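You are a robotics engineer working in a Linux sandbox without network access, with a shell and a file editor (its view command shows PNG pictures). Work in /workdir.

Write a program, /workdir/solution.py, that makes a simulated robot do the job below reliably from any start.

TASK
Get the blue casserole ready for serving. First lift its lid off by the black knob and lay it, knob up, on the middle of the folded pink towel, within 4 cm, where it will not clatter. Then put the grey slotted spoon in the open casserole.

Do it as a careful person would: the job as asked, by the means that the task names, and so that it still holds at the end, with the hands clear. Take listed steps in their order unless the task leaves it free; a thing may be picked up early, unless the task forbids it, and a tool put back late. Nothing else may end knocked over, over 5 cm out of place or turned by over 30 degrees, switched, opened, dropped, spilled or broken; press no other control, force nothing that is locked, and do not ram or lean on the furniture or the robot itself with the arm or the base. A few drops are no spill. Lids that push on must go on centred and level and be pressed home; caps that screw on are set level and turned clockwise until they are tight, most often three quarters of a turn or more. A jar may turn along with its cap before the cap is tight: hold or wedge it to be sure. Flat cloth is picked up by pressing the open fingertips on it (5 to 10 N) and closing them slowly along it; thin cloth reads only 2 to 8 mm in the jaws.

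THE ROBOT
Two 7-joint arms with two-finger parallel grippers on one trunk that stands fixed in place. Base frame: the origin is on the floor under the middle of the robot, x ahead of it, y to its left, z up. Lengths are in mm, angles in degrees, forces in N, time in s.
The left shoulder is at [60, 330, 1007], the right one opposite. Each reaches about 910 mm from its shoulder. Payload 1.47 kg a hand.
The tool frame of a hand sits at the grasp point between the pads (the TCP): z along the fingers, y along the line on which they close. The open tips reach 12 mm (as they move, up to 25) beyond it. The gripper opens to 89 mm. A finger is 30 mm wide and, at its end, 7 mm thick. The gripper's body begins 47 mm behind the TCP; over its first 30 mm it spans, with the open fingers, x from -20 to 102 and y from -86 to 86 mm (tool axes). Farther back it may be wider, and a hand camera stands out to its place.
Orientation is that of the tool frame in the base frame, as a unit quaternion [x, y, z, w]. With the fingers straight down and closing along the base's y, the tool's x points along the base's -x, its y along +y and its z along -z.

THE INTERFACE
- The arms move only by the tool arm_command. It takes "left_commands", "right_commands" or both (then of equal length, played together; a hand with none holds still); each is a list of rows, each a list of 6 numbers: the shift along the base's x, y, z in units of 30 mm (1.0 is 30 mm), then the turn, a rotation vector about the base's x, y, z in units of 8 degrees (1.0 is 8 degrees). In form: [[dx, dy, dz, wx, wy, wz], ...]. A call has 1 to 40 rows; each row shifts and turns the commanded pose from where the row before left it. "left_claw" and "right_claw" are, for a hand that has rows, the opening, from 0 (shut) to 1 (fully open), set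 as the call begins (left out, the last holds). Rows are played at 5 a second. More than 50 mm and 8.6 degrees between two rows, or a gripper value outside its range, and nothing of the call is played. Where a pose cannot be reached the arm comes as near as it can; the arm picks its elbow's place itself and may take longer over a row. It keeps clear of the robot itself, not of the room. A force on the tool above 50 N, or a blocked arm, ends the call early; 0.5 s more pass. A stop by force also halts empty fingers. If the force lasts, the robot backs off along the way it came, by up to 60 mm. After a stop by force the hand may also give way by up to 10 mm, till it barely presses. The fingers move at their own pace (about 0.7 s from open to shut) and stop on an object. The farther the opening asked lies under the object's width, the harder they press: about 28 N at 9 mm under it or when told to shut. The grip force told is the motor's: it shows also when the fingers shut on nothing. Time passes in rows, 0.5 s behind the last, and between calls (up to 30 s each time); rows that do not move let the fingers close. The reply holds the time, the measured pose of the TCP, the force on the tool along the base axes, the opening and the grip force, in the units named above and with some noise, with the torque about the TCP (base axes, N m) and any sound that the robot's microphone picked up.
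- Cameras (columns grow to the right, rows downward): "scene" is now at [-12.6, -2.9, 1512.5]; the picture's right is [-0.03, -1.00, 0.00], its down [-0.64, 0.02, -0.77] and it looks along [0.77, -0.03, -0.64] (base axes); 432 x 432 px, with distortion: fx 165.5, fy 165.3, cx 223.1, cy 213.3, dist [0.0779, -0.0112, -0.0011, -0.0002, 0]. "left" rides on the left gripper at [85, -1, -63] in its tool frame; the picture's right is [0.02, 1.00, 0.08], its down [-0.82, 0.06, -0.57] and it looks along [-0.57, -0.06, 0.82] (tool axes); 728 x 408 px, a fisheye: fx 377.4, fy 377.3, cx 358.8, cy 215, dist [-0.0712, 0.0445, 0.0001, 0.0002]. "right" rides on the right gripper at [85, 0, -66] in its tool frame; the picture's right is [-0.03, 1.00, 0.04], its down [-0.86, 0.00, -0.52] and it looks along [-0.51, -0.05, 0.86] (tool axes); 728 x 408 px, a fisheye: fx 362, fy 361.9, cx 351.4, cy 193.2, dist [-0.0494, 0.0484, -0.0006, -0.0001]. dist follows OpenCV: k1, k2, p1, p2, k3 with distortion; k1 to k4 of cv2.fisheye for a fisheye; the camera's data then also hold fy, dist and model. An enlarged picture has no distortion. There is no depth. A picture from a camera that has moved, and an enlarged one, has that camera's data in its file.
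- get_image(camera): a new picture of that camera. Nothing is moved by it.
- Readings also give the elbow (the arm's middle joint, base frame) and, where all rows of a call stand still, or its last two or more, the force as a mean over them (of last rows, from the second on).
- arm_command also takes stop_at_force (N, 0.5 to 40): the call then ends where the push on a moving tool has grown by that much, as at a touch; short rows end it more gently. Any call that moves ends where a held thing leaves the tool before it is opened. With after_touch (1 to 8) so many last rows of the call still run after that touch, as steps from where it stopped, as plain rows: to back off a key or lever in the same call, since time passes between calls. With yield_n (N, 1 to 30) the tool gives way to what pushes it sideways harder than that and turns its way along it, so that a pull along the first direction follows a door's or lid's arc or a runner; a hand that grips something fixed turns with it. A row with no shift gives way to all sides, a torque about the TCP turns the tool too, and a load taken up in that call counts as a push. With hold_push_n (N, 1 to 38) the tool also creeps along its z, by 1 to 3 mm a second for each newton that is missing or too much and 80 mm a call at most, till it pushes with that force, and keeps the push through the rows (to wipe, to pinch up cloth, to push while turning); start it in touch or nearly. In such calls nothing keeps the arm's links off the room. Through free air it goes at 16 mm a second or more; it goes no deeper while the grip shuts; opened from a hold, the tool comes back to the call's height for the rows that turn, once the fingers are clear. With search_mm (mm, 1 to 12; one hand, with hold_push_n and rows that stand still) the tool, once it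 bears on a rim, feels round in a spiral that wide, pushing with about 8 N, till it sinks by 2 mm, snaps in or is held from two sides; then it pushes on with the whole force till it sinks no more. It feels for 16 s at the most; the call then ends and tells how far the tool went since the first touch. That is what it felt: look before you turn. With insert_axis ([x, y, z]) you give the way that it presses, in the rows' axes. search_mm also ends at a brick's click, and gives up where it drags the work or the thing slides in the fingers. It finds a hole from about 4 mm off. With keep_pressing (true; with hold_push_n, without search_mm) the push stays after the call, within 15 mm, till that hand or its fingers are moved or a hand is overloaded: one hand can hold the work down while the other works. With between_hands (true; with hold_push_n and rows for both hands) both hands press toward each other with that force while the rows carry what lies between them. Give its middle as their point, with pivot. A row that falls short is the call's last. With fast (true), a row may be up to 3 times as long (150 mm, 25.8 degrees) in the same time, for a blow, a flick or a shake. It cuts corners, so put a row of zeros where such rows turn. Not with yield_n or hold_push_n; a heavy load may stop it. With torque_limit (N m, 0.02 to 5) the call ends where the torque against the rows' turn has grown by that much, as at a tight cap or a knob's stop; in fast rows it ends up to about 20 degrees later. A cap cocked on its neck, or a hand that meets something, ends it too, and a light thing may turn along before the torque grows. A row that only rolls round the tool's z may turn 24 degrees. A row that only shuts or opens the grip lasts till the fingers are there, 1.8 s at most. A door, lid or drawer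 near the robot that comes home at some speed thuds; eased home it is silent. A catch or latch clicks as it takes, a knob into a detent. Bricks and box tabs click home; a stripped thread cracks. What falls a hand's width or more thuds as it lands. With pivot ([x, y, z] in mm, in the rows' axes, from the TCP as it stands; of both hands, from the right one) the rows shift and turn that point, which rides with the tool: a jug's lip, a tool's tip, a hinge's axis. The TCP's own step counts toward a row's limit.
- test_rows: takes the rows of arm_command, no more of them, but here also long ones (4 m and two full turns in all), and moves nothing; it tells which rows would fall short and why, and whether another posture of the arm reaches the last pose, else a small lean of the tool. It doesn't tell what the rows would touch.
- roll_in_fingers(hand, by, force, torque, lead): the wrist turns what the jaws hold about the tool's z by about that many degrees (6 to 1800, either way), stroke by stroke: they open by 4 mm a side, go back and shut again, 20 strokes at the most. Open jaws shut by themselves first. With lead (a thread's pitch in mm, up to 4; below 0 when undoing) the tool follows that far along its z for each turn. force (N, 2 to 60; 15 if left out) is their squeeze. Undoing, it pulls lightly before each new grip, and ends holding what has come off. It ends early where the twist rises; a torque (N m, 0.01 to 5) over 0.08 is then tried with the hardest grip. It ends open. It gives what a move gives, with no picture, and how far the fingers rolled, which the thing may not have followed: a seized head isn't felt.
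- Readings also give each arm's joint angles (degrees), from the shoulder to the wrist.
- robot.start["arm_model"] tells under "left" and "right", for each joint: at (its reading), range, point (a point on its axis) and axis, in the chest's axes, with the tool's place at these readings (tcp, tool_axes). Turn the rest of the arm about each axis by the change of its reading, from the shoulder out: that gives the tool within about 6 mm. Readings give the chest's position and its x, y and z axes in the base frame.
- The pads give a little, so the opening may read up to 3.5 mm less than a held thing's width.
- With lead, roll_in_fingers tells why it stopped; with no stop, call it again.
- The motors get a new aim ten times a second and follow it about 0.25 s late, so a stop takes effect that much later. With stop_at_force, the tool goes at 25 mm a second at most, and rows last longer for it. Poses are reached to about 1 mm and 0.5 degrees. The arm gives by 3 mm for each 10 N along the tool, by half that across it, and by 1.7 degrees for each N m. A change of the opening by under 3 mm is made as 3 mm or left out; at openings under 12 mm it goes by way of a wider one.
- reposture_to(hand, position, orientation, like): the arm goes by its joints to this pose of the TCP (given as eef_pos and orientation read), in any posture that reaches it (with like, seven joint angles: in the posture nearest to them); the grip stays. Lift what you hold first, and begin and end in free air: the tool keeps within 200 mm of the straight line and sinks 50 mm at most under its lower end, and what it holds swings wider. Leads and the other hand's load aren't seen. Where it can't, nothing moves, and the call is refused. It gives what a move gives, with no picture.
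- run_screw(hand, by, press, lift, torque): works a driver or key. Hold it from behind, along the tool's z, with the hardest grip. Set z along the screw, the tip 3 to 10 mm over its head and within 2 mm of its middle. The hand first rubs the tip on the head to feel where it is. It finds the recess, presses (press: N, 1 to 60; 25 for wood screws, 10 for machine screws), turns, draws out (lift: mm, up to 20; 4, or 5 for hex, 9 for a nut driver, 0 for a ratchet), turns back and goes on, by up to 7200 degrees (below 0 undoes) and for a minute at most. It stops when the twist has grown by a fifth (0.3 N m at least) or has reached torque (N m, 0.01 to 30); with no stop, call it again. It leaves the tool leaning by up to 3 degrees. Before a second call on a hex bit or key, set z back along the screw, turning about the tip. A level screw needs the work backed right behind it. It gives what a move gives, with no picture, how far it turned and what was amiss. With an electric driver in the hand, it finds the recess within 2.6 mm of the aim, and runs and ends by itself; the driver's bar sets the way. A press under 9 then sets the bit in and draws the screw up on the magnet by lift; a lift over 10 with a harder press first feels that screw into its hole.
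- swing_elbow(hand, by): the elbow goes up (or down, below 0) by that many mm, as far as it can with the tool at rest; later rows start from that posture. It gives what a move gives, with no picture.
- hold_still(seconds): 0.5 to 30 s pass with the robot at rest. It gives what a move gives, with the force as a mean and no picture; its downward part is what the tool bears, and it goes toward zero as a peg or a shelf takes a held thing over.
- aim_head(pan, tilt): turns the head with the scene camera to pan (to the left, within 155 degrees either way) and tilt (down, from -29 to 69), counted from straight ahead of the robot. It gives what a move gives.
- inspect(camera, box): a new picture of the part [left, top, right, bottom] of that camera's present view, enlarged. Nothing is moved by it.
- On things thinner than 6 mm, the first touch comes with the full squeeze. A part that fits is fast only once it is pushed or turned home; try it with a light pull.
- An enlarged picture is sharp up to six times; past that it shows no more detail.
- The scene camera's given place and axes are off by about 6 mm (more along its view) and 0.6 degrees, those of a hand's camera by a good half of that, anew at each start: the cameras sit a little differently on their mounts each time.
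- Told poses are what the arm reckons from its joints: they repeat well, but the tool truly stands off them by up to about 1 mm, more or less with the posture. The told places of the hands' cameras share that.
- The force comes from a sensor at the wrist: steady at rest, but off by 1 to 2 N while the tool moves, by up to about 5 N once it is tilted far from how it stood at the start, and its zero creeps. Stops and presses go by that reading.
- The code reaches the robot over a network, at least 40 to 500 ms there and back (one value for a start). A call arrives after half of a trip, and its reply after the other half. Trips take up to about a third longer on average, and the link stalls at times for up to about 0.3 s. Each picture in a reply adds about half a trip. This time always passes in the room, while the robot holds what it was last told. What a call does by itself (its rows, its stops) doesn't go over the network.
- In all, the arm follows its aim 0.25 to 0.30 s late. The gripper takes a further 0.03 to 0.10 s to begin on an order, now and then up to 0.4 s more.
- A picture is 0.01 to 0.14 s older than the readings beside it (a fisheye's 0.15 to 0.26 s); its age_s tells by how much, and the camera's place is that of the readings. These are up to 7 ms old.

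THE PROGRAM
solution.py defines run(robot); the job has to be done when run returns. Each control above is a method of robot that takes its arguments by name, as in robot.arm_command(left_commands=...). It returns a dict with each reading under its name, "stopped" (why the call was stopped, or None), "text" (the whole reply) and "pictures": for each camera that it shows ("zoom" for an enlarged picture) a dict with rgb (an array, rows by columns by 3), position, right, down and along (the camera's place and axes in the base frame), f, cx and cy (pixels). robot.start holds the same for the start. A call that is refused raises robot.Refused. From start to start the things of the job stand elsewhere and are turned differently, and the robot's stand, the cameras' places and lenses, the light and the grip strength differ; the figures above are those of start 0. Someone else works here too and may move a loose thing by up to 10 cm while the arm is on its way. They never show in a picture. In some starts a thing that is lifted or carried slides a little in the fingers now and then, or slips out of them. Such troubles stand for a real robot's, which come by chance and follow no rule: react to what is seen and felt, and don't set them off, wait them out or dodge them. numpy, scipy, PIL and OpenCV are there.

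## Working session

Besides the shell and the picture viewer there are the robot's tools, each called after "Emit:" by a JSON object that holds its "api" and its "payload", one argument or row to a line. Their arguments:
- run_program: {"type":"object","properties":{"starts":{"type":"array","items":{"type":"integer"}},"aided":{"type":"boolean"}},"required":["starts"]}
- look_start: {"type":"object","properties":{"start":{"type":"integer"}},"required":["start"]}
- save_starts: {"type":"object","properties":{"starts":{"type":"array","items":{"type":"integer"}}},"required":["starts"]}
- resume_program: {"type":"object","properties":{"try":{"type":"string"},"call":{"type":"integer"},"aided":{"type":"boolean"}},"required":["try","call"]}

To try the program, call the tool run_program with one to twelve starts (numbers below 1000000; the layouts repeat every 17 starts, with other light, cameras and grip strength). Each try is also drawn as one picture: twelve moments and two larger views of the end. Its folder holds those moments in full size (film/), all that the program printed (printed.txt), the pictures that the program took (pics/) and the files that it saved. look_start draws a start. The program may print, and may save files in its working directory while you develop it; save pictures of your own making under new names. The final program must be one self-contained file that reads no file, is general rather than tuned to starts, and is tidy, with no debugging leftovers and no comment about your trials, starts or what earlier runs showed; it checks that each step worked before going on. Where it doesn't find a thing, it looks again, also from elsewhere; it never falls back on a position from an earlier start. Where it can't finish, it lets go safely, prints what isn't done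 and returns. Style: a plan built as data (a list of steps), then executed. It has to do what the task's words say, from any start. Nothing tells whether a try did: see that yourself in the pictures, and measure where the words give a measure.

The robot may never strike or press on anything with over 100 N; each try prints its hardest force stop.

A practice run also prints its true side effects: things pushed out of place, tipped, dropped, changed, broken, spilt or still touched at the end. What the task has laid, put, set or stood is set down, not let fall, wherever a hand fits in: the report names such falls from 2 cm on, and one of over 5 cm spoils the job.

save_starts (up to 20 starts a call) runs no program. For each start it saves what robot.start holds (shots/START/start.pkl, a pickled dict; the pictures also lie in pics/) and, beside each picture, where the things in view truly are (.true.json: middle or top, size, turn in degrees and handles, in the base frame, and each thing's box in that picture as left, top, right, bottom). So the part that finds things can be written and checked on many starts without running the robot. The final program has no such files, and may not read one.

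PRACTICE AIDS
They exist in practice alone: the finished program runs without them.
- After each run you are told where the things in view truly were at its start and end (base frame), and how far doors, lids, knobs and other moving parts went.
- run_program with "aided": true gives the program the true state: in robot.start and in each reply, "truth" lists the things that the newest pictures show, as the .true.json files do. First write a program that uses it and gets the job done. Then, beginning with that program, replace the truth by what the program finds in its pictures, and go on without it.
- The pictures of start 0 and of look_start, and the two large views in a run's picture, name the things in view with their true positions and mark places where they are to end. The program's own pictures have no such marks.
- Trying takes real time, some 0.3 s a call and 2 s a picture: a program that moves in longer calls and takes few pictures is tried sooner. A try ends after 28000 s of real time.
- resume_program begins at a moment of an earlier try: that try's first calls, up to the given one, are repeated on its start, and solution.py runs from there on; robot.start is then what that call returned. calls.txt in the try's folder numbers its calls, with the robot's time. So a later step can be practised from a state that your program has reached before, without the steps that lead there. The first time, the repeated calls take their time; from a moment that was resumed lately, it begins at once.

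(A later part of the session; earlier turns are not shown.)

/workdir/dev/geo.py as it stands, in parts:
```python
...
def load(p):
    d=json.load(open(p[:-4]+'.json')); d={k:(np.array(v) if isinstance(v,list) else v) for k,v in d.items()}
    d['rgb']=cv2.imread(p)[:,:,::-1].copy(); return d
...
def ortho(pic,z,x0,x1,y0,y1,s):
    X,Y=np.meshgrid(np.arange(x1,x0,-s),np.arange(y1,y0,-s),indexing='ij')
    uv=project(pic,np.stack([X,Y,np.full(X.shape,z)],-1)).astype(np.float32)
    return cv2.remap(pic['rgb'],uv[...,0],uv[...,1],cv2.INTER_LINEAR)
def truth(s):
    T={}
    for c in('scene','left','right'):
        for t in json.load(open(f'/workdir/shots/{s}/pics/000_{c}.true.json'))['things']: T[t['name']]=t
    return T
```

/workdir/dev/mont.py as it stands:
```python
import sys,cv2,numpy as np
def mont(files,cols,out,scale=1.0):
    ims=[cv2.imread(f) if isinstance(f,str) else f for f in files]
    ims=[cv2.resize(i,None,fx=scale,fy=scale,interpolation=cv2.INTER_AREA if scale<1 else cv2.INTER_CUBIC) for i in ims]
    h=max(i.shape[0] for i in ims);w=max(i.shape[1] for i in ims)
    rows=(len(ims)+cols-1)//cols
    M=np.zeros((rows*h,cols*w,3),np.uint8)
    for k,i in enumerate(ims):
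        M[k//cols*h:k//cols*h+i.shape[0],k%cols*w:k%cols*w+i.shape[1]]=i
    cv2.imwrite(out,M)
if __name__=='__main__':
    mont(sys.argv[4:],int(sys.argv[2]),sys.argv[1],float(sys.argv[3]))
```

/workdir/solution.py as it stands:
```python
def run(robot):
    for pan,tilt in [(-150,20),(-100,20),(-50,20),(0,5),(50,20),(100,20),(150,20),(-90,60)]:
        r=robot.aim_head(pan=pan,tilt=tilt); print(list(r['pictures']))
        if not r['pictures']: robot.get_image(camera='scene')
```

Emit:
{"api": "save_starts", "payload": {
  "starts": [17,18,19,22,25,29,31,33,1000,1001,1002,1003,500004,500005,500006,500007]
}}

```text
shots/17: start.pkl, pics/000_scene.true.json, pics/000_right.true.json, pics/000_left.true.json
shots/18: start.pkl, pics/000_scene.true.json, pics/000_right.true.json, pics/000_left.true.json
shots/19: start.pkl, pics/000_scene.true.json, pics/000_right.true.json, pics/000_left.true.json
shots/22: start.pkl, pics/000_scene.true.json, pics/000_right.true.json, pics/000_left.true.json
shots/25: start.pkl, pics/000_scene.true.json, pics/000_right.true.json, pics/000_left.true.json
shots/29: start.pkl, pics/000_scene.true.json, pics/000_right.true.json, pics/000_left.true.json
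shots/31: start.pkl, pics/000_scene.true.json, pics/000_right.true.json, pics/000_left.true.json
shots/33: start.pkl, pics/000_scene.true.json, pics/000_right.true.json, pics/000_left.true.json
shots/1000: start.pkl, pics/000_scene.true.json, pics/000_right.true.json, pics/000_left.true.json
shots/1001: start.pkl, pics/000_scene.true.json, pics/000_right.true.json, pics/000_left.true.json
shots/1002: start.pkl, pics/000_scene.true.json, pics/000_right.true.json, pics/000_left.true.json
shots/1003: start.pkl, pics/000_scene.true.json, pics/000_right.true.json, pics/000_left.true.json
shots/500004: start.pkl, pics/000_scene.true.json, pics/000_right.true.json, pics/000_left.true.json
shots/500005: start.pkl, pics/000_scene.true.json, pics/000_right.true.json, pics/000_left.true.json
shots/500006: start.pkl, pics/000_scene.true.json, pics/000_right.true.json, pics/000_left.true.json
shots/500007: start.pkl, pics/000_scene.true.json, pics/000_right.true.json, pics/000_left.true.json
```

```bash
cd /workdir/dev; python3 -c "
from geo import *
import os
ss=sorted([int(x) for x in os.listdir('../shots')],key=lambda s:(s%17,s))
for s in ss:
    T=truth(s); d=pickle.load(open(f'../shots/{s}/start.pkl','rb'))
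    f=lambda n:[int(x) for x in T[n]['centre']]+[int(T[n]['size'][0]),int(T[n]['yaw']),T[n]['tilt']]
    print(s%17,s,f('casserole lid'),f('folded hand towel'),f('slotted spoon'),[int(x) for x in d['left_joint angles']],[int(x) for x in d['right_joint angles']],[int(x) for x in d['right_elbow'][:2]])
" | tr -d ' '
python3 -c "
from geo import *
from mont import mont
ims=[]
for s in range(17):
    T=truth(s); z=T['casserole']['foot_top_z'][0]
    p=load(f'../shots/{s}/pics/000_left.png')
    im=ortho(p,z,100,1100,-800,1000,4)[:,:,::-1].copy()
    for y in (-330,330): cv2.line(im,(int((1000-y)/4),230),(int((1000-y)/4),250),(0,0,255),2)
    cv2.putText(im,str(s),(5,20),0,0.7,(0,255,255),2); ims.append(im)
mont(ims,4,'m1.png')
"
```

```text
00[631,-4,986,233,-163,0][667,-314,885,238,179,0][616,260,870,308,-164,0][39,-13,3,80,0,113,-136][65,-22,-24,94,-9,105,-140][52,-400]
017[631,-4,986,233,-163,0][667,-314,885,238,179,0][616,260,870,308,-164,0][56,-13,-17,88,-4,104,-142][69,-20,-27,87,-10,111,-140][60,-395]
01003[631,-4,986,233,-163,0][667,-314,885,238,179,0][616,260,870,308,-164,0][49,-17,-5,83,-1,114,-136][52,-11,-15,80,-3,109,-143][67,-343]
0500004[631,-4,986,233,-163,0][667,-314,885,238,179,0][616,260,870,308,-164,0][64,-19,-24,84,-8,112,-142][68,-22,-26,97,-10,102,-138][55,-403]
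11[627,28,988,245,-8,0][661,-276,880,238,-177,0][575,244,865,324,18,0][40,-14,1,76,0,117,-138][37,-14,4,78,1,115,-138][40,-341]
118[627,28,988,245,-8,0][661,-276,880,238,-177,0][575,244,865,324,18,0][43,-16,-1,78,0,117,-138][49,-12,-12,89,-2,102,-142][59,-349]
1500005[627,28,988,245,-8,0][661,-276,880,238,-177,0][575,244,865,324,18,0][42,-17,0,82,0,115,-138][43,-9,-7,80,-1,109,-144][69,-331]
22[784,65,995,240,92,0][659,-240,889,238,90,0][589,282,874,318,172,0][66,-18,-25,90,-8,106,-140][42,-16,0,81,0,114,-138][35,-352]
219[784,65,995,240,92,0][659,-240,889,238,90,0][589,282,874,318,172,0][79,-23,-32,84,-13,115,-137][46,-17,-3,78,-1,118,-138][38,-357]
2500006[784,65,995,240,92,0][659,-240,889,238,90,0][589,282,874,318,172,0][45,-18,-3,83,-1,115,-137][34,-8,0,79,0,108,-145][67,-324]
33[634,54,992,246,101,0][652,-279,883,238,-95,0][741,281,868,326,-19,0][57,-17,-19,90,-5,105,-142][67,-19,-26,87,-8,109,-140][62,-386]
3500007[634,54,992,246,101,0][652,-279,883,238,-95,0][741,281,868,326,-19,0][55,-27,-18,100,-8,105,-143][43,-18,-1,85,0,112,-137][30,-359]
44[710,21,1002,245,2,0][637,-240,894,238,177,0][608,215,879,324,2,0][64,-15,-24,85,-6,108,-141][72,-19,-29,83,-10,112,-139][68,-389]
55[792,-127,994,248,-4,0][622,-373,884,238,-4,0][739,185,869,328,152,0][42,-6,-3,83,0,102,-141][65,-36,-23,108,-14,106,-138][21,-464]
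522[792,-127,994,248,-4,0][622,-373,884,238,-4,0][739,185,869,328,152,0][44,-10,-8,82,-1,107,-144][67,-24,-25,95,-11,106,-139][50,-413]
66[762,-32,999,245,0,0][723,-294,891,238,-12,0][759,212,876,324,6,0][45,-11,-8,85,-1,105,-143][73,-24,-29,90,-12,111,-138][62,-414]
77[721,-53,991,227,-164,0][640,-361,893,238,175,0][652,264,877,300,154,0][70,-24,-27,98,-11,102,-137][79,-23,-32,84,-13,114,-137][74,-408]
88[769,4,996,245,160,0][690,-313,889,238,177,0][703,335,873,324,-172,0][38,-13,3,77,0,116,-138][72,-20,-29,83,-10,114,-140][67,-393]
825[769,4,996,245,160,0][690,-313,889,238,177,0][703,335,873,324,-172,0][62,-19,-22,96,-7,101,-140][36,-12,4,75,1,117,-138][45,-334]
99[734,6,984,242,170,0][665,-336,878,238,-82,0][602,325,863,320,-22,0][63,-20,-23,90,-8,108,-141][56,-14,-18,89,-4,104,-142][59,-358]
1010[613,32,998,245,-11,0][672,-277,890,238,-178,0][675,240,875,324,-163,0][40,-15,1,82,0,113,-137][67,-20,-26,91,-9,106,-139][60,-392]
1111[714,147,985,245,6,0][710,-210,877,238,-175,0][718,336,862,324,-5,0][72,-32,-26,91,-15,117,-137][42,-17,0,85,0,112,-137][32,-355]
1212[715,75,984,229,-2,0][722,-239,885,238,18,0][755,248,869,303,5,0][68,-30,-26,101,-13,105,-138][48,-11,-11,84,-2,106,-143][63,-341]
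1229[715,75,984,229,-2,0][722,-239,885,238,18,0][755,248,869,303,5,0][43,-18,-1,84,0,113,-138][58,-16,-19,91,-5,103,-141][58,-367]
1313[746,-1,996,237,-159,0][674,-298,892,238,179,0][653,323,877,314,-20,0][66,-19,-25,92,-8,104,-139][36,-12,5,74,1,117,-138][49,-331]
1414[547,482,1001,245,-44,0][686,238,893,238,-136,0][268,646,878,324,72,0][-56,-25,24,95,10,107,149][50,-1,4,85,0,96,-125][84,-294]
1431[547,482,1001,245,-44,0][686,238,893,238,-136,0][268,646,878,324,72,0][81,-53,-30,100,-29,125,-135][44,1,11,78,0,100,-124][93,-283]
141000[547,482,1001,245,-44,0][686,238,893,238,-136,0][268,646,878,324,72,0][-57,-41,17,98,13,120,142][48,-4,4,88,0,96,-126][75,-307]
1515[723,59,1003,245,164,0][729,-239,895,238,-174,0][664,301,880,324,19,0][43,-17,-1,81,0,115,-138][34,-13,7,79,1,114,-138][43,-333]
151001[723,59,1003,245,164,0][729,-239,895,238,-174,0][664,301,880,324,19,0][78,-25,-31,83,-14,117,-137][37,-12,4,75,1,116,-137][48,-335]
1616[551,586,1000,245,-132,0][696,319,892,238,-133,0][420,714,877,324,-128,0][77,-41,-31,86,-26,128,-143][52,0,4,83,0,96,-123][90,-285]
1633[552,586,1000,245,-132,0][696,319,892,238,-133,0][420,714,877,324,-129,0][-49,-25,-13,94,-6,111,116][47,-3,4,81,0,102,-127][80,-302]
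161002[552,586,1000,245,-132,0][696,319,892,238,-133,0][420,714,877,324,-129,0][-61,-23,-6,90,-2,113,111][40,1,5,81,0,96,-134][105,-286]
```

View /workdir/dev/m1.png

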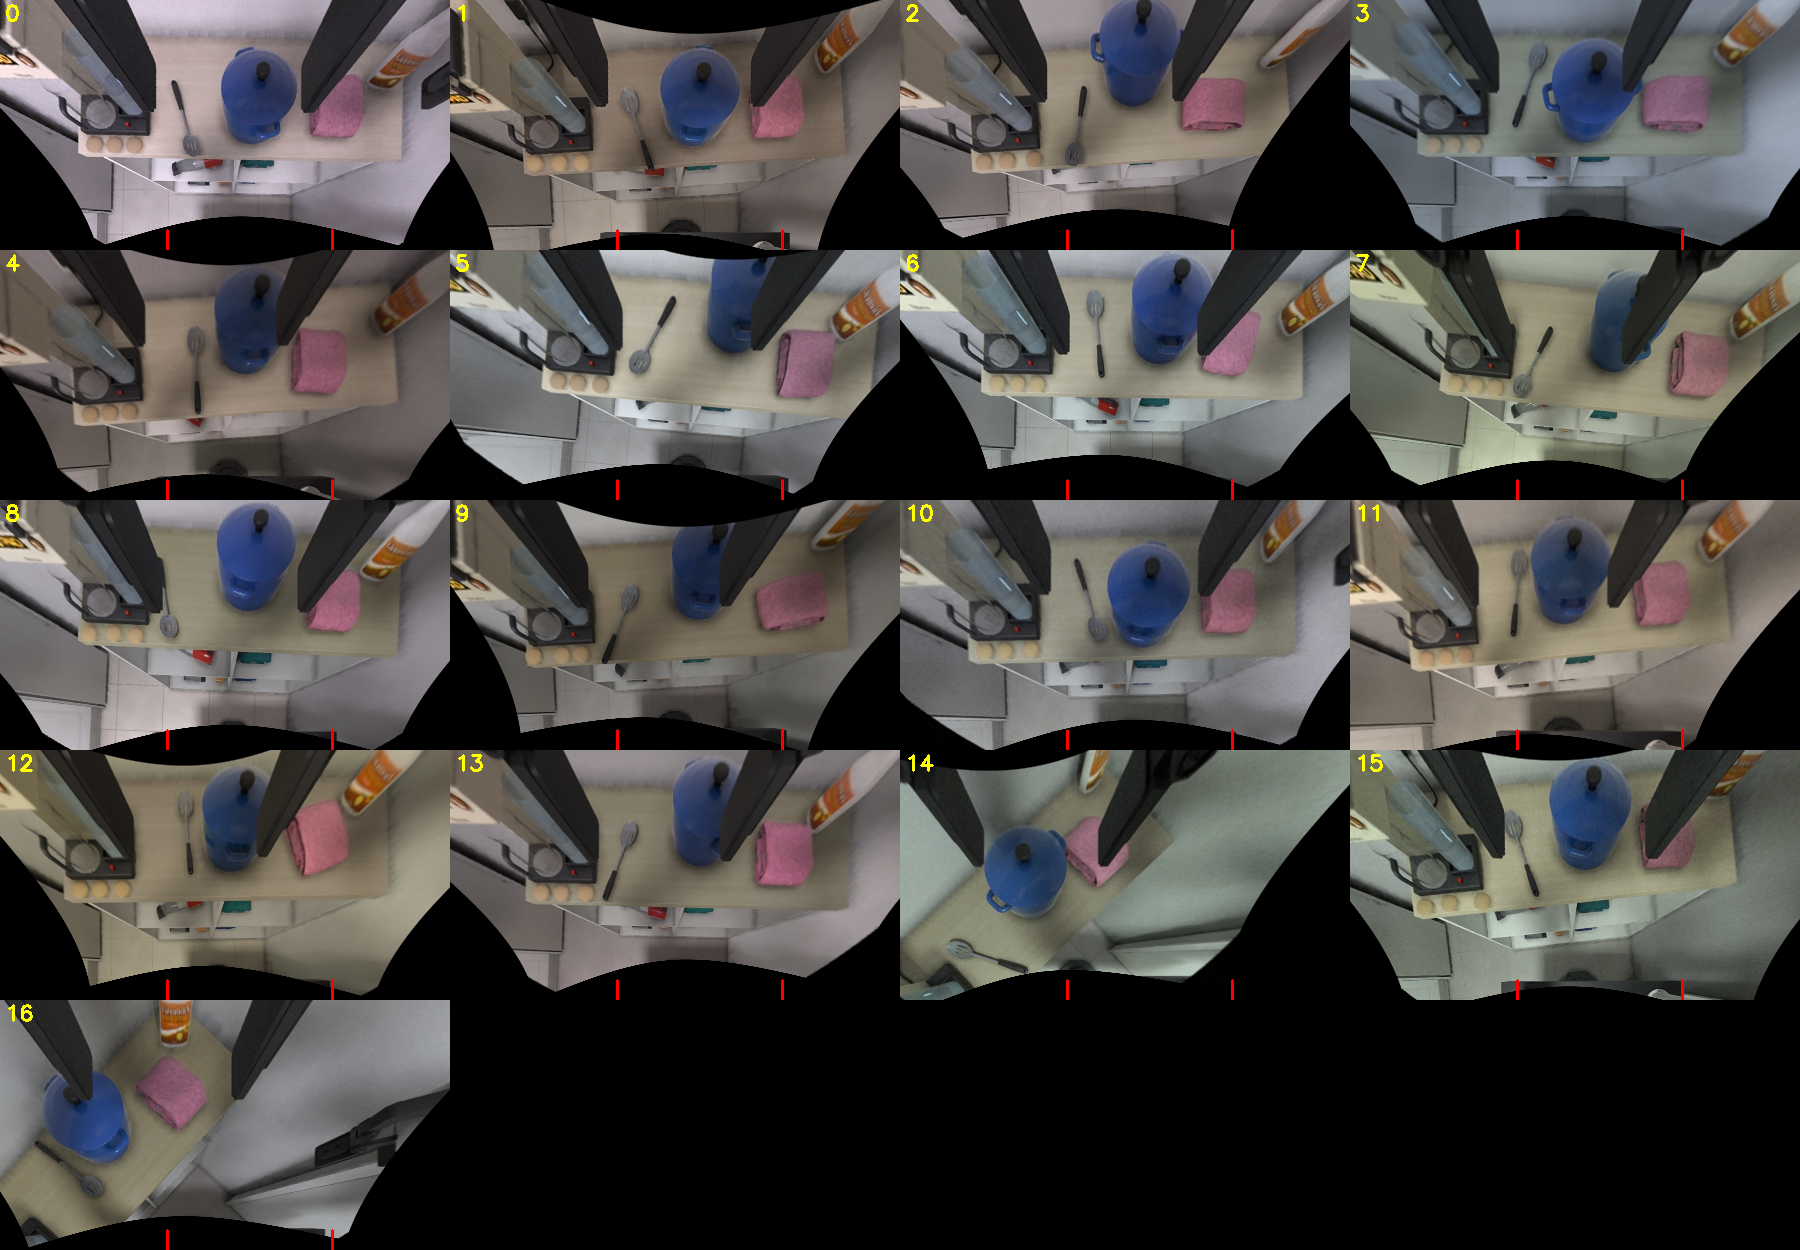

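```bash
cd /workdir; cat > dev/base.py <<'E'
import numpy as np, pickle, cv2
from scipy.spatial.transform import Rotation as Rot
def frame(az, tilt, roll=0):
    R0=np.array([[1,0,0],[0,-1,0],[0,0,-1.]])
    return Rot.from_euler('z',az,degrees=True).as_matrix()@Rot.from_euler('y',-tilt,degrees=True).as_matrix()@R0@Rot.from_euler('z',roll,degrees=True).as_matrix()
def project(pic,P):
    P=np.asarray(P,float); d=P-pic['position']
    x,y,z=d@pic['right'],d@pic['down'],d@pic['along']
    m=pic.get('model'); k=pic.get('dist')
    if m=='fisheye':
        r=np.hypot(x,y)+1e-9; t=np.arctan2(r,z); t2=t*t
        s=t*(1+t2*(k[0]+t2*(k[1]+t2*(k[2]+t2*k[3]))))/r; u,v=x*s,y*s
    else:
        z=np.maximum(z,1e-3); u,v=x/z,y/z
        if m=='radial':
            r2=np.minimum(u*u+v*v,4); s=1+r2*(k[0]+r2*(k[1]+r2*k[4]))
            u,v=u*s+2*k[2]*u*v+k[3]*(r2+2*u*u), v*s+k[2]*(r2+2*v*v)+2*k[3]*u*v
    return np.stack([pic['cx']+pic['f']*u,pic['cy']+pic.get('fy',pic['f'])*v],-1)
class A:
    def __init__(s,robot): s.r=robot; s.last=robot.start
    def pos(s,h): return np.array(s.last[h+'_eef_pos'])
    def rot(s,h): return Rot.from_quat(s.last[h+'_orientation'])
    def show(s,h,tag=''):
        l=s.last; print(tag,l['time_s'],l[h+'_eef_pos'],'q',[int(x) for x in l[h+'_joint angles']],'el',[int(x) for x in l[h+'_elbow']],'F',l[h+'_contact_force'],'T',l[h+'_wrist_torque'],'w',l[h+'_gripper_width'],l[h+'_grip_force'],l['stopped'],[x for x in l['text'].split('\n') if not x.startswith(('left_','right_','chest','head','time_s','stop'))])
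    def move(s,h,p,R=None,step=25,parts=1,claw=None,**kw):
        d=np.array(p)-s.pos(h); w=np.zeros(3) if R is None else (Rot.from_matrix(R)*s.rot(h).inv()).as_rotvec(degrees=True)
        n=int(max(np.linalg.norm(d)/step,np.linalg.norm(w)/7)/parts)+1
        n=min(n,40)
        if claw is not None: kw[h+'_claw']=claw/89
        for i in range(parts):
            s.last=s.r.arm_command(**{h+'_commands':[(np.r_[d/30,w/8]/n/parts).tolist()]*n},**kw); s.show(h)
    def claw(s,h,w,n=4,**kw):
        s.last=s.r.arm_command(**{h+'_commands':[[0]*6]*n,h+'_claw':w/89},**kw); s.show(h,'claw')
    def zoom(s,cam,P,half):
        pic=s.r.get_image(camera=cam)['pictures'][cam]; u,v=project(pic,P)
        H,W=pic['rgb'].shape[:2]
        try: return s.r.inspect(camera=cam,box=[max(0,int(u-half)),max(0,int(v-half)),min(W,int(u+half)),min(H,int(v+half))])
        except s.r.Refused as e: print(e)
E
cat dev/base.py > solution.py; cat >> solution.py <<'E'
def run(robot):
    a=A(robot)
    a.move('left',[490,120,1020],frame(-39+180,-45),parts=4)
    a.zoom('left',[631,-4,1000],50)
    a.zoom('left',[631,-4,980],190)
    a.move('left',[520,200,1120],frame(-20+180,0),parts=2)
    a.move('left',[520,200,1120],frame(70,0),parts=2)
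    a.move('left',[520,200,1120],frame(20,0),parts=2)
    a.move('left',[520,120,1120],frame(13,-25),parts=2)
    for w in (89,40,0):
        a.claw('left',w); a.zoom('scene',a.pos('left')+[0,0,50],36)
    a.move('left',[520,200,1120],frame(-15,0),parts=2)
    a.move('left',[700,200,1120],frame(-10,35),parts=4)
    a.move('left',[800,200,1120],frame(-10,35),parts=2)
    a.move('left',[600,200,1120],frame(-10,35),parts=2)
    a.move('left',[600,200,1120],frame(30,35),parts=2)
    a.move('left',[600,200,1120],frame(-10,35),parts=2)
E
```

```text
(no output)
```

Emit:
{"api": "run_program", "payload": {
  "starts": [0],
  "aided": true
}}

```text
start 0: the program ran to its end; ended at 45 s after 39 calls; force stops 0; side effects: none; picture: runs/005_start0/film.png
truly, at the start (base frame, mm): casserole lid middle [631.0, -4.0, 986.0], turned -163.0 degrees; folded hand towel middle [667.0, -314.0, 885.0], turned 179.0 degrees; slotted spoon middle [616.0, 260.0, 870.0], turned -164.0 degrees; casserole middle [631.0, -4.0, 912.0], turned -163.0 degrees
truly, at the end (base frame, mm): casserole lid middle [631.0, -4.0, 986.0], turned -163.0 degrees; folded hand towel middle [667.0, -314.0, 885.0], turned 179.0 degrees; slotted spoon middle [616.0, 260.0, 870.0], turned -164.0 degrees; casserole middle [631.0, -4.0, 912.0], turned -163.0 degrees; water tank middle [652.0, 443.0, 963.0], turned 179.0 degrees; warming plate switch middle [579.0, 462.0, 888.0], slid to 0.0 (shut 0.0, open 20.0); coffee pad middle [519.0, 457.0, 863.0], turned 179.0 degrees; pad coffee maker lid middle [625.0, 569.0, 1116.0], turned to -0.0 degrees (shut 0.0, open 100.0); pad coffee maker middle [658.0, 521.0, 984.0], turned -91.0 degrees; coffee pad middle [520.0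, 535.0, 863.0], turned 179.0 degrees; coffee jug middle [599.0, 567.0, 940.0], turned -91.0 degrees
truly, parts that move: pad coffee maker lid latch slides from 0 (shut) to 20 (open) mm: 0 at the start, 0 to 0 on the way, 0 at the end; pad coffee maker brew button slides from 0 (shut) to 3 (open) mm: -0 at the start, -0 to -0 on the way, -0 at the end; warming plate switch slides from 0 (shut) to 20 (open) mm: 0 at the start, 0 to 0 on the way, 0 at the end; pad coffee maker lid turns from 0 (shut) to 100 (open) degrees: -0 at the start, -0 to -0 on the way, -0 at the end
9.4] q [160, -85, -31, 83, -91, 148, -175] el [340, 401, 1075] F [0.1, 0.2, 0.3] T [-0.04, 0.01, 0.0] w 0.0 20.8 None ['left hand out of reach, approached as far as the arm can: row 1 (row 1: joint 7 at its end (1 is at the shoulder); short by 14.0 mm and 7.0 degrees)', "left joints allow a turn about the tool's z of: [0.0, -330.0]"]
 39.0 [519.5, 199.5, 1119.4] q [160, -85, -31, 83, -91, 148, -175] el [340, 401, 1075] F [-0.1, -0.1, 0.3] T [0.01, -0.01, 0.01] w 0.0 20.5 None ['left hand out of reach, approached as far as the arm can: row 1 (row 1: joint 7 at its end (1 is at the shoulder); short by 4.0 mm and 7.0 degrees)', "left joints allow a turn about the tool's z of: [0.0, -330.0]"]
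 40.1 [519.5, 199.5, 1119.4] q [160, -85, -31, 83, -91, 148, -175] el [340, 401, 1075] F [0.0, 0.1, 0.3] T [-0.01, 0.0, 0.01] w 0.0 20.2 None ['left hand out of reach, approached as far as the arm can: row 1 (row 1: joint 7 at its end (1 is at the shoulder); short by 4.0 mm and 7.0 degrees)', "left joints allow a turn about the tool's z of: [0.0, -330.0]"]
 41.2 [519.5, 199.5, 1119.4] q [160, -85, -31, 83, -91, 148, -175] el [340, 401, 1075] F [-0.1, 0.2, 0.4] T [-0.04, -0.02, 0.01] w 0.0 20.8 None ['left hand out of reach, approached as far as the arm can: row 1 (row 1: joint 7 at its end (1 is at the shoulder); short by 6.0 mm and 7.0 degrees)', "left joints allow a turn about the tool's z of: [0.0, -330.0]"]
 42.3 [519.5, 199.5, 1119.4] q [160, -85, -31, 83, -91, 148, -175] el [340, 401, 1075] F [0.2, 0.1, 0.5] T [-0.03, 0.02, 0.01] w 0.0 20.6 None ['left hand out of reach, approached as far as the arm can: row 1 (row 1: joint 7 at its end (1 is at the shoulder); short by 6.0 mm and 7.0 degrees)', "left joints allow a turn about the tool's z of: [0.0, -330.0]"]
 43.4 [519.5, 199.5, 1119.4] q [160, -85, -31, 83, -91, 148, -175] el [340, 401, 1075] F [0.0, 0.2, 0.2] T [-0.03, -0.01, 0.01] w 0.0 20.7 None ['left hand out of reach, approached as far as the arm can: row 1 (row 1: joint 7 at its end (1 is at the shoulder); short by 4.0 mm and 7.0 degrees)', "left joints allow a turn about the tool's z of: [0.0, -330.0]"]
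 44.5 [519.5, 199.5, 1119.4] q [160, -85, -31, 83, -91, 148, -175] el [340, 401, 1075] F [-0.1, 0.1, 0.2] T [0.0, -0.02, 0.01] w 0.0 20.4 None ['left hand out of reach, approached as far as the arm can: row 1 (row 1: joint 7 at its end (1 is at the shoulder); short by 4.0 mm and 7.0 degrees)', "left joints allow a turn about the tool's z of: [0.0, -330.0]"]
```

```bash
cd /workdir; cut -c1-110 runs/005_start0/printed.txt | head -16; python3 dev/mont.py dev/m1.png 3 0.8 runs/005_start0/pics/*zoom.png
```

```text
 1.6 [352.5, 98.3, 1202.8] q [40, -24, 0, 104, -3, 89, -149] el [4, 375, 1296] F [-0.1, 0.5, -0.6] T [-0.08, -
 3.4 [398.5, 105.7, 1142.2] q [41, -31, -4, 124, -5, 63, -160] el [-17, 403, 1284] F [-1.1, 0.3, -0.7] T [-0.0
 5.2 [443.5, 112.6, 1081.0] q [47, -33, -16, 140, -12, 37, -170] el [-8, 427, 1280] F [-1.0, 0.1, -1.3] T [-0.
 6.9 [490.0, 119.7, 1019.8] q [66, -29, -46, 149, -30, 10, -175] el [49, 449, 1278] F [-1.2, -0.7, -1.9] T [-0
 10.7 [504.6, 160.1, 1070.3] q [80, -30, -51, 124, -25, 54, -169] el [80, 453, 1277] F [-1.2, 0.1, -0.5] T [-0
 12.5 [520.0, 199.4, 1120.5] q [115, -11, -90, 90, -11, 89, -175] el [132, 360, 1294] F [0.0, 0.1, 0.2] T [-0.
 14.8 [520.1, 199.4, 1119.6] q [157, -83, -34, 83, -88, 145, -175] el [336, 410, 1082] F [-0.7, -0.5, 0.2] T [
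 15.9 [520.1, 199.5, 1119.7] q [157, -83, -35, 83, -88, 145, -175] el [336, 410, 1084] F [-0.3, -0.2, 0.4] T [
 17.0 [520.1, 199.5, 1119.6] q [157, -83, -35, 83, -88, 145, -175] el [336, 410, 1084] F [-0.1, -0.2, 0.2] T [
 18.1 [520.1, 199.5, 1119.7] q [157, -83, -35, 83, -88, 145, -175] el [336, 410, 1084] F [0.0, 0.0, 0.3] T [0.
 19.2 [520.1, 199.5, 1119.7] q [157, -83, -35, 83, -88, 145, -175] el [336, 410, 1084] F [-0.1, -0.2, 0.3] T [
 20.3 [520.1, 199.5, 1119.7] q [157, -83, -35, 83, -88, 145, -175] el [336, 410, 1084] F [-0.4, -0.2, 0.4] T [
claw 21.9 [520.1, 199.5, 1119.7] q [157, -83, -35, 83, -88, 145, -175] el [336, 410, 1084] F [0.1, -0.1, 0.6] 
claw 25.1 [520.1, 199.5, 1119.7] q [157, -83, -35, 83, -88, 145, -175] el [336, 410, 1084] F [-0.3, -0.2, 0.2]
claw 28.2 [520.1, 199.5, 1119.7] q [157, -83, -35, 83, -88, 145, -175] el [336, 410, 1084] F [0.0, 0.0, 0.4] T
 30.3 [520.1, 199.5, 1119.7] q [157, -83, -35, 83, -88, 145, -175] el [336, 410, 1084] F [0.2, -0.2, 0.5] T [0
```

View /workdir/dev/m1.png

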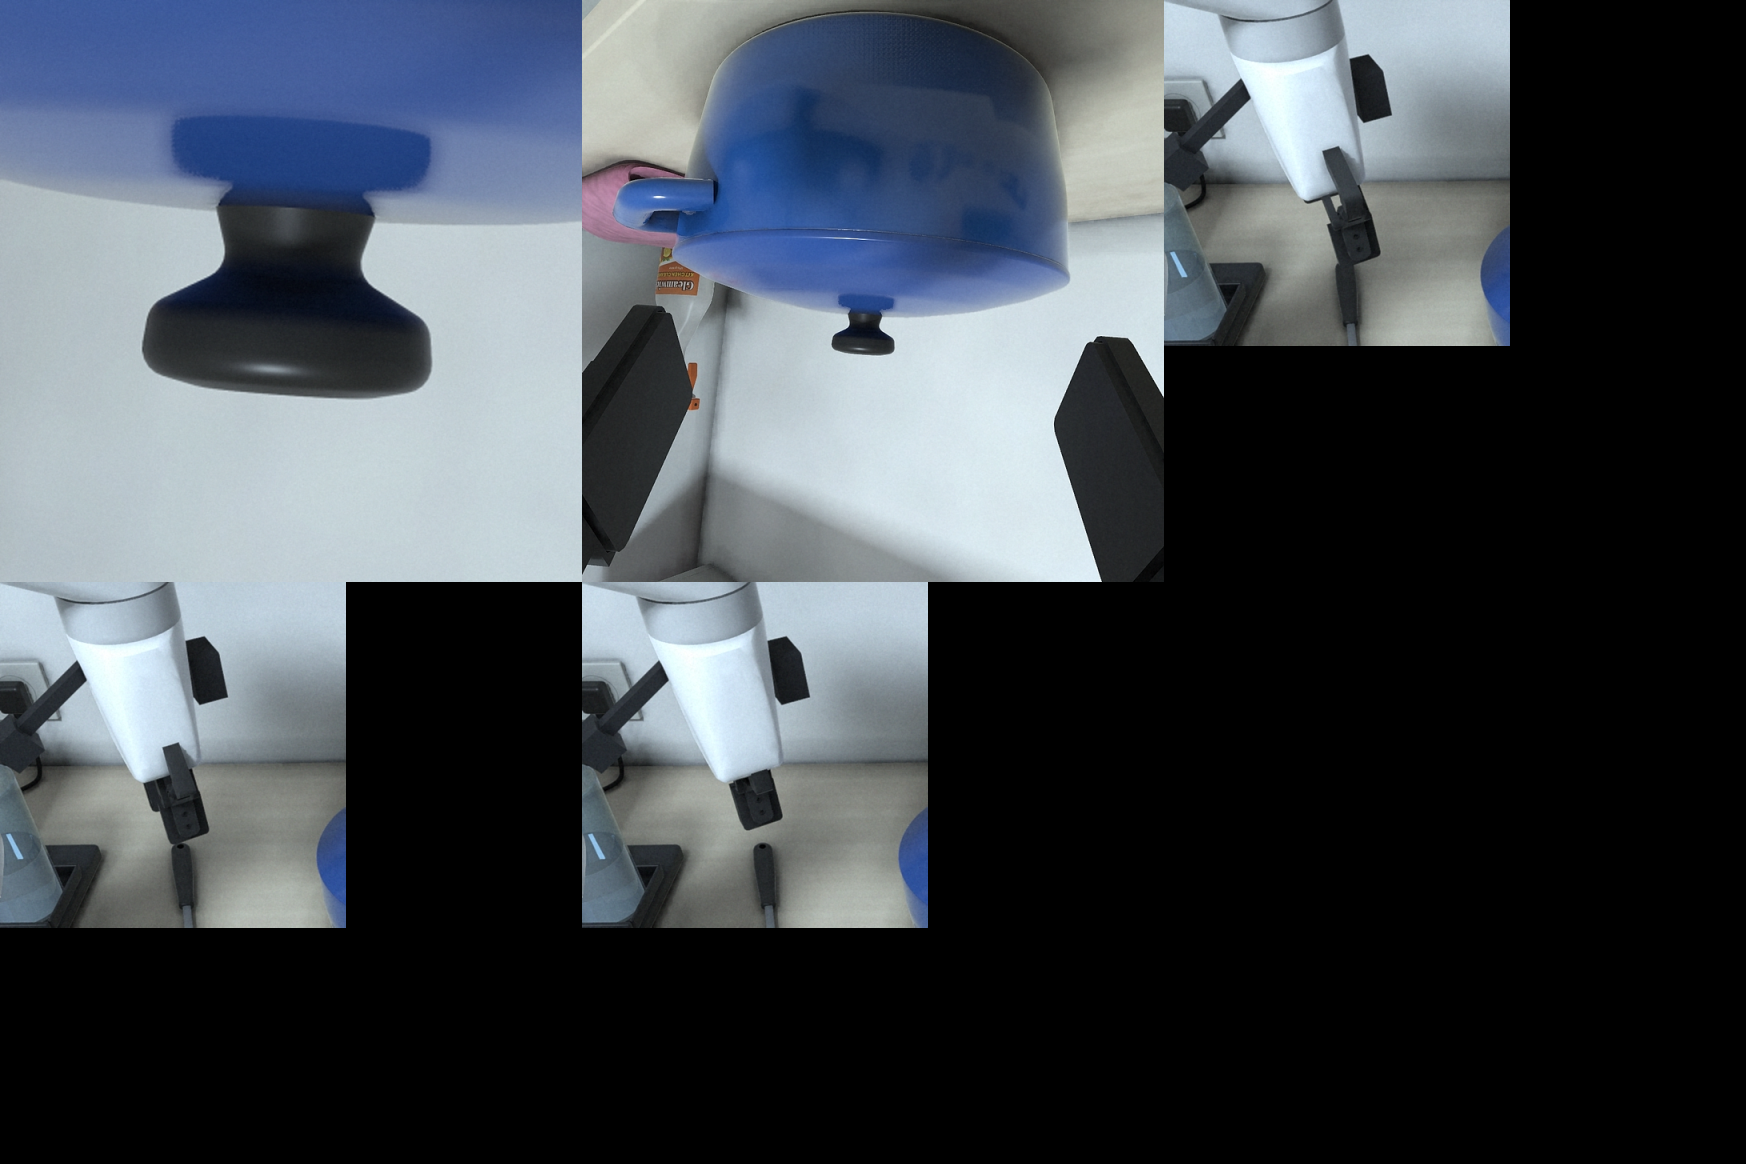

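```bash
cd /workdir/dev; cat > kin.py <<'E'
import numpy as np, cv2
class Chain:
    def __init__(s,m,chest):
        s.at=np.array(m['at']); s.lim=np.array(m['range']); s.pt=np.array(m['point'])+chest; s.ax=np.array(m['axis']); s.ax/=np.linalg.norm(s.ax,axis=1,keepdims=True)
        s.tcp=np.array(m['tcp'])+chest; s.R=np.array(m['tool_axes']).T
    def fk(s,q):
        R=np.eye(3); t=np.zeros(3); P=[];Ax=[]
        for p,a,d in zip(s.pt,s.ax,np.radians(q-s.at)):
            P.append(R@p+t); Ax.append(R@a)
            R=R@cv2.Rodrigues(a*d)[0]; t=P[-1]-R@p
        return R@s.tcp+t,R@s.R,np.array(P),np.array(Ax)
    def ik(s,q,p,R,W=np.ones(7),n=20):
        q=np.array(q,float)
        for i in range(n):
            p0,R0,P,A=s.fk(q)
            e=np.r_[(p-p0)/300,cv2.Rodrigues(R@R0.T)[0].ravel()]
            if np.linalg.norm(e)<1e-3: break
            J=np.r_[np.cross(A,p0-P).T/300,A.T]*W
            dq=W*(J.T@np.linalg.solve(J@J.T+1e-3*np.eye(6),e))
            q=np.clip(q+np.degrees(dq)*min(1,0.3/np.abs(dq).max()),s.lim[:,0],s.lim[:,1])
        return q,np.linalg.norm(e)
E
python3 -c "
from kin import *; from base import *
d=pickle.load(open('../shots/0/start.pkl','rb'))
c=Chain(d['arm_model']['left'],d['chest position']); q=c.at.copy()
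np.set_printoptions(precision=1,suppress=True)
p0,R0,_,_=c.fk(q)
p1,R1=np.array([490,120,1020]),frame(141,-45)
w=Rot.from_matrix(R1@R0.T).as_rotvec()
for i in range(1,17):
    q,e=c.ik(q,p0+(p1-p0)*i/16,Rot.from_rotvec(w*i/16).as_matrix()@R0)
    if i%4==0: print(q,c.fk(q)[2][3])
print(c.fk(np.array([-77.0, -34.2, 77.6, 128.8, 58.0, 33.3, -34.1]))[:2])
for h in ('left','right'):
    c=Chain(d['arm_model'][h],d['chest position']);p,R,P,A=c.fk(np.array([0,0,0,90,0,90,0.])); print(p,R,np.c_[P,A])
"

```

```text
[  40.   -24.3    0.3  104.6   -3.    88.7 -149.2] [   4.   376.8 1295.6]
[  40.8  -31.1   -4.4  124.8   -5.8   63.7 -160.6] [ -18.2  402.8 1284.9]
[  42.5  -32.2  -12.3  140.8   -7.4   36.8 -174. ] [ -15.6  414.4 1282.4]
[  66.6  -29.7  -46.   149.3  -30.    10.1 -175. ] [  49.7  449.3 1279.6]
(array([ 600.3,  279.4, 1000. ]), array([[ 0.8, -0. ,  0.6],
       [-0. , -1. ,  0. ],
       [ 0.6, -0. , -0.8]]))
[ 530.9  330.1 1130.7] [[ 1. -0. -0.]
 [-0. -1.  0.]
 [-0. -0. -1.]] [[  59.9  330.1 1007.     0.     0.    -1. ]
 [  59.9  330.1 1007.     0.     1.     0. ]
 [  59.9  330.1 1300.    -0.     0.    -1. ]
 [ 112.5  330.1 1300.     0.     1.     0. ]
 [ 455.   330.1 1377.5   -1.     0.     0. ]
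 [ 455.   330.1 1377.5    0.     1.     0. ]
 [ 530.9  330.1 1280.5    0.    -0.     1. ]]
[ 530.9 -329.9 1130.7] [[ 1.  0. -0.]
 [ 0. -1. -0.]
 [-0.  0. -1.]] [[  59.9 -329.9 1007.     0.     0.     1. ]
 [  59.9 -329.9 1007.     0.     1.     0. ]
 [  59.9 -329.9 1300.     0.     0.     1. ]
 [ 112.4 -329.9 1300.    -0.     1.    -0. ]
 [ 455.  -329.9 1377.5    1.    -0.    -0. ]
 [ 455.  -329.9 1377.5   -0.     1.    -0. ]
 [ 530.9 -329.9 1280.5   -0.    -0.    -1. ]]
```

```bash
cd /workdir; cat dev/base.py dev/kin.py > solution.py; cat >> solution.py <<'E'
def tip(w): return 12+np.sqrt(55**2-(35.5-(89-w)/2)**2)-42
def run(robot):
    a=A(robot); T={}
    def tr():
        for t in a.last.get('truth',[]): T[t['name']]=t
    def shot(*cams):
        for c in cams:
            r=robot.get_image(camera=c)
            for t in r['truth']: T[t['name']]=t
    def pt(*ns):
        for n in ns: t=T[n]; print('   TRUE',n,t['centre'],t['yaw'],t['tilt'],t['foot_top_z'],t.get('handles'))
    tr()
    S={'left':np.array([60,330,1007.]),'right':np.array([60,-330,1007.])}
    C={h:Chain(robot.start['arm_model'][h],robot.start['chest position']) for h in S}
    def polar(h,p): d=np.array(p)[:2]-S[h][:2]; return np.degrees(np.arctan2(d[1],d[0])),np.linalg.norm(d)
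    def u(az): return np.array([np.cos(np.radians(az)),np.sin(np.radians(az)),0])
    tz=T['casserole']['foot_top_z'][0]
    def ready(h,az,d):
        p=S[h]+u(az)*d; p[2]=tz+300; R=frame(az,33)
        q,e=C[h].ik([az*C[h].ax[0][2],-10,0,110,0,45,0],p,R); print('like',q.round())
        a.last=robot.reposture_to(hand=h,position=p.tolist(),orientation=Rot.from_matrix(R).as_quat().tolist(),like=q.tolist()); a.show(h,'ready')
    def reach(h,p,t):
        d=polar(h,p)[1]; t=np.radians(t)
        return np.hypot(d-247*np.sin(t)-76*np.cos(t),p[2]+247*np.cos(t)-76*np.sin(t)-1007)
    def view(h,P,back=0):
        az,d=polar(h,P)
        for t in range(33,60,3):
            R=frame(az,t); cam=np.array(P)-u(az)*(back+(tz+365-P[2])*np.tan(np.radians(t-33))); cam[2]=tz+365
            p=cam-R@[85,0,-64]
            if reach(h,p,t)<625: break
        a.move(h,p,R)
    knob=np.array(T['casserole lid']['handles'][0]); tow=np.array(T['folded hand towel']['centre'])
    h=min(S,key=lambda h:max(polar(h,knob)[1],polar(h,tow)[1]))
    az,d=polar(h,knob)
    if h=='right': ready('left',0,450); shot('left')
    ready(h,az,min(590,d-30)); shot(h,'scene')
    view(h,tow); shot(h)
    view(h,knob,70); shot(h)
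    view(h,knob); shot(h)
    t=next(t for t in range(20,60,5) if max(reach(h,knob+[0,0,60],t),reach(h,np.r_[tow[:2],knob[2]+50],t))<620)
    for k in range(2):
        knob=np.array(T['casserole lid']['handles'][0]); az,d=polar(h,knob); R=frame(az,t)
        tt=np.radians(t); dd=(16-12*np.sin(tt))/np.cos(tt)
        g=knob-R@[-3,0,tip(38)-dd]; print('tilt',t,'grasp',g)
        a.move(h,g+[0,0,40],R,claw=62); shot(h)
    a.move(h,g+[0,0,6],R,step=10); shot(h)
    a.move(h,g+[0,0,-20],R,step=1.5,stop_at_force=4)
    a.move(h,a.pos(h)+[0,0,7],R); a.claw(h,0); shot(h)
    a.move(h,a.pos(h)+[0,0,40],R,step=8); a.claw(h,0); shot(h,'scene'); pt('casserole lid')
    tow=np.array(T['folded hand towel']['centre']); R2=frame(polar(h,tow)[0],t)
    p=np.r_[tow[:2],0]-R2@[-3,0,tip(38)-dd]; p[2]=a.pos(h)[2]
    a.move(h,p,R2,step=20); shot('left','right','scene'); pt('casserole lid')
    a.move(h,p-[0,0,75],R2,step=15); shot(h)
    a.move(h,p-[0,0,140],R2,step=2,stop_at_force=5); a.claw(h,0); shot(h); pt('casserole lid','folded hand towel')
    a.claw(h,70); shot(h); pt('casserole lid')
    a.move(h,a.pos(h)+[0,0,70],R2)
    view(h,tow); shot(h,'scene'); pt('casserole lid','folded hand towel')
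    h='left'
    pot=np.array(T['casserole']['centre']); view(h,pot); shot(h)
    sp=np.array(T['slotted spoon']['centre'])
    view(h,sp,70); shot(h); view(h,sp); shot(h)
    hd=np.array(T['slotted spoon']['handles'][0]); yaw=T['slotted spoon']['yaw']; L=T['slotted spoon']['size'][0]
    az,d=polar(h,hd); out=np.cos(np.radians(yaw-az))>0; ya=yaw if out else yaw+180
    t=next(t for t in range(10,60,5) if reach(h,hd+[0,0,180],t)<610)
    R=frame(ya,t); tt=np.radians(t)
    for k in range(2):
        hd=np.array(T['slotted spoon']['handles'][0])
        g=hd-R@[-8,0,tip(24)-3]; g[2]=tz+tip(44)*np.cos(tt)+15*np.sin(tt); print('tilt',t,'grasp',g)
        if k==0: a.move(h,g+[0,0,150],R,claw=44); shot(h)
        a.move(h,g+[0,0,50],R); shot(h)
    a.move(h,g+[0,0,12],R,step=10); shot(h)
    a.move(h,g+[0,0,-15],R,step=1.5,stop_at_force=4)
    a.move(h,a.pos(h)+[0,0,2.5],R); a.claw(h,0); shot(h); pt('slotted spoon')
    g=a.pos(h); sp=np.array(T['slotted spoon']['centre']); tp=sp+u(yaw)*L/2; tp[2]=tz
    a.move(h,g+[0,0,160],R,step=15); a.claw(h,0); shot(h,'scene'); pt('slotted spoon')
    pot=np.array(T['casserole']['centre']); Rp=T['casserole']['size'][1]/2; H=T['casserole']['size'][2]
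    azp=polar(h,pot)[0]
    psi=azp if out else azp-100
    span=Rp*2-30; phi=np.degrees(np.arctan2(H-5,span))+4
    M=Rot.from_euler('z',psi,degrees=True)*Rot.from_euler('y',phi,degrees=True)*Rot.from_euler('z',-yaw,degrees=True)
    tp2=np.r_[pot[:2],tz+5]+u(psi)*(Rp-30)
    p=tp2+M.apply(g-tp); R2=M.as_matrix()@R
    a.move(h,p+[0,0,140],R2,step=20); shot('left','right','scene'); pt('slotted spoon')
    a.move(h,p+[0,0,20],R2,step=15); shot(h); pt('slotted spoon')
    for k in range(8):
        a.move(h,a.pos(h)-[0,0,7],R2,step=2,stop_at_force=4); st=a.last['stopped']; a.claw(h,0); tr(); pt('slotted spoon')
        if st: break
    a.claw(h,50); shot(h); pt('slotted spoon')
    a.move(h,a.pos(h)+[0,0,90],R2); shot('left','right','scene'); pt('slotted spoon')
    view(h,pot); shot(h)
    print({k:(v['centre'],v.get('size'),v.get('yaw')) for k,v in T.items() if 'spray' in k or 'clean' in k or 'tank' in k})
E
```

```text
(no output)
```

Emit:
{"api": "run_program", "payload": {
  "starts": [6],
  "aided": true
}}

```text
start 6: the program ran to its end; ended at 99 s after 92 calls; force stops 0; side effects: slotted spoon was dropped, not set down; slotted spoon was let fall 16 cm into its place; picture: runs/006_start6/film.png
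truly, at the start (base frame, mm): casserole lid middle [762.0, -32.0, 999.0], turned 0.0 degrees; folded hand towel middle [723.0, -294.0, 891.0], turned -12.0 degrees; slotted spoon middle [759.0, 212.0, 876.0], turned 6.0 degrees; casserole middle [762.0, -32.0, 920.0], turned 0.0 degrees
truly, at the end (base frame, mm): casserole lid middle [723.0, -294.0, 950.0], turned -21.0 degrees; folded hand towel middle [723.0, -294.0, 891.0], turned -12.0 degrees; slotted spoon middle [727.0, 149.0, 876.0], turned -11.0 degrees; casserole middle [762.0, -32.0, 920.0], turned 0.0 degrees; spray bottle trigger middle [853.0, -531.0, 1090.0], turned to -0.0 degrees (shut 0.0, open 20.0); spray bottle middle [818.0, -542.0, 999.0], turned -163.0 degrees
truly, parts that move: pad coffee maker lid latch slides from 0 (shut) to 20 (open) mm: 0 at the start, 0 to 0 on the way, 0 at the end; pad coffee maker brew button slides from 0 (shut) to 3 (open) mm: -0 at the start, -0 to -0 on the way, -0 at the end; pad coffee maker lid turns from 0 (shut) to 100 (open) degrees: -0 at the start, -0 to -0 on the way, -0 at the end; warming plate switch slides from 0 (shut) to 20 (open) mm: 0 at the start, 0 to 0 on the way, 0 at the end; spray bottle trigger turns from 0 (shut) to 20 (open) degrees: -0 at the start, -0 to -0 on the way, -0 at the end
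tted spoon [744.0, 128.0, 1048.0] -7.0 14 [998.0, 1098.0] [[643.0, 140.0, 1069.0]]
 90.5 [650.9, 138.7, 1087.1] q [16, 46, 6, 27, -6, 108, 11] el [296, 251, 1169] F [0.3, -0.3, -0.7] T [0.06, 0.1, 0.0] w 24.5 27.9 None ['left hand out of reach, approached as far as the arm can: row 1 (row 1: the arm is stretched; short by 1.0 mm and 6.0 degrees)', "left joints allow a turn about the tool's z of: [190.0, -170.0]"]
claw 91.9 [650.9, 138.7, 1087.0] q [16, 46, 6, 27, -6, 108, 11] el [296, 251, 1169] F [0.3, -0.1, -0.7] T [0.03, 0.1, 0.0] w 24.5 27.7 None ["left joints allow a turn about the tool's z of: [190.0, -170.0]"]
   TRUE slotted spoon [743.0, 128.0, 1048.0] -7.0 14 [997.0, 1098.0] [[642.0, 140.0, 1069.0]]
 92.8 [650.9, 138.7, 1087.0] q [16, 46, 6, 27, -6, 108, 11] el [296, 251, 1169] F [0.4, -0.2, -0.8] T [0.05, 0.11, 0.0] w 24.5 28.1 None ['left hand out of reach, approached as far as the arm can: row 1 (row 1: the arm is stretched; short by 2.0 mm and 7.0 degrees)', "left joints allow a turn about the tool's z of: [190.0, -170.0]"]
claw 94.2 [650.9, 138.7, 1087.0] q [16, 46, 6, 27, -6, 108, 11] el [296, 251, 1169] F [0.4, -0.1, -0.7] T [0.03, 0.11, 0.0] w 24.5 28.0 None ["left joints allow a turn about the tool's z of: [190.0, -170.0]"]
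   TRUE slotted spoon [743.0, 128.0, 1048.0] -7.0 14 [997.0, 1098.0] [[642.0, 140.0, 1069.0]]
claw 95.8 [650.9, 138.7, 1087.0] q [16, 46, 6, 27, -6, 108, 11] el [296, 251, 1169] F [0.3, -0.2, 0.1] T [0.04, 0.04, 0.0] w 50.0 0.1 None ["left joints allow a turn about the tool's z of: [190.0, -170.0]", 'heard: thud']
   TRUE slotted spoon [727.0, 149.0, 876.0] -11.0 0 [864.0, 888.0] [[625.0, 168.0, 873.0]]
 96.8 [650.9, 138.7, 1087.0] q [16, 46, 6, 27, -6, 108, 11] el [296, 251, 1169] F [0.4, -0.3, 0.0] T [0.04, 0.05, 0.0] w 50.0 0.1 None ['left hand out of reach, approached as far as the arm can: row 1 (row 1: the arm is stretched; short by 22.0 mm and 7.0 degrees)', "left joints allow a turn about the tool's z of: [190.0, -170.0]"]
   TRUE slotted spoon [727.0, 149.0, 876.0] -11.0 0 [864.0, 888.0] [[625.0, 168.0, 873.0]]
 99.3 [720.2, -10.3, 1127.1] q [19, 29, 11, 66, -7, 49, 3] el [235, 257, 1237] F [0.9, 0.3, 0.2] T [0.0, 0.11, -0.05] w 50.0 0.0 None ["left joints allow a turn about the tool's z of: [190.0, -180.0]"]
{'water tank': ([701.0, 436.0, 968.0], [80.0, 80.0, 160.0], 179.0), 'spray bottle trigger': ([853.0, -531.0, 1090.0], None, None), 'spray bottle': ([818.0, -542.0, 999.0], [111.0, 58.0, 270.0], -163.0)}
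```

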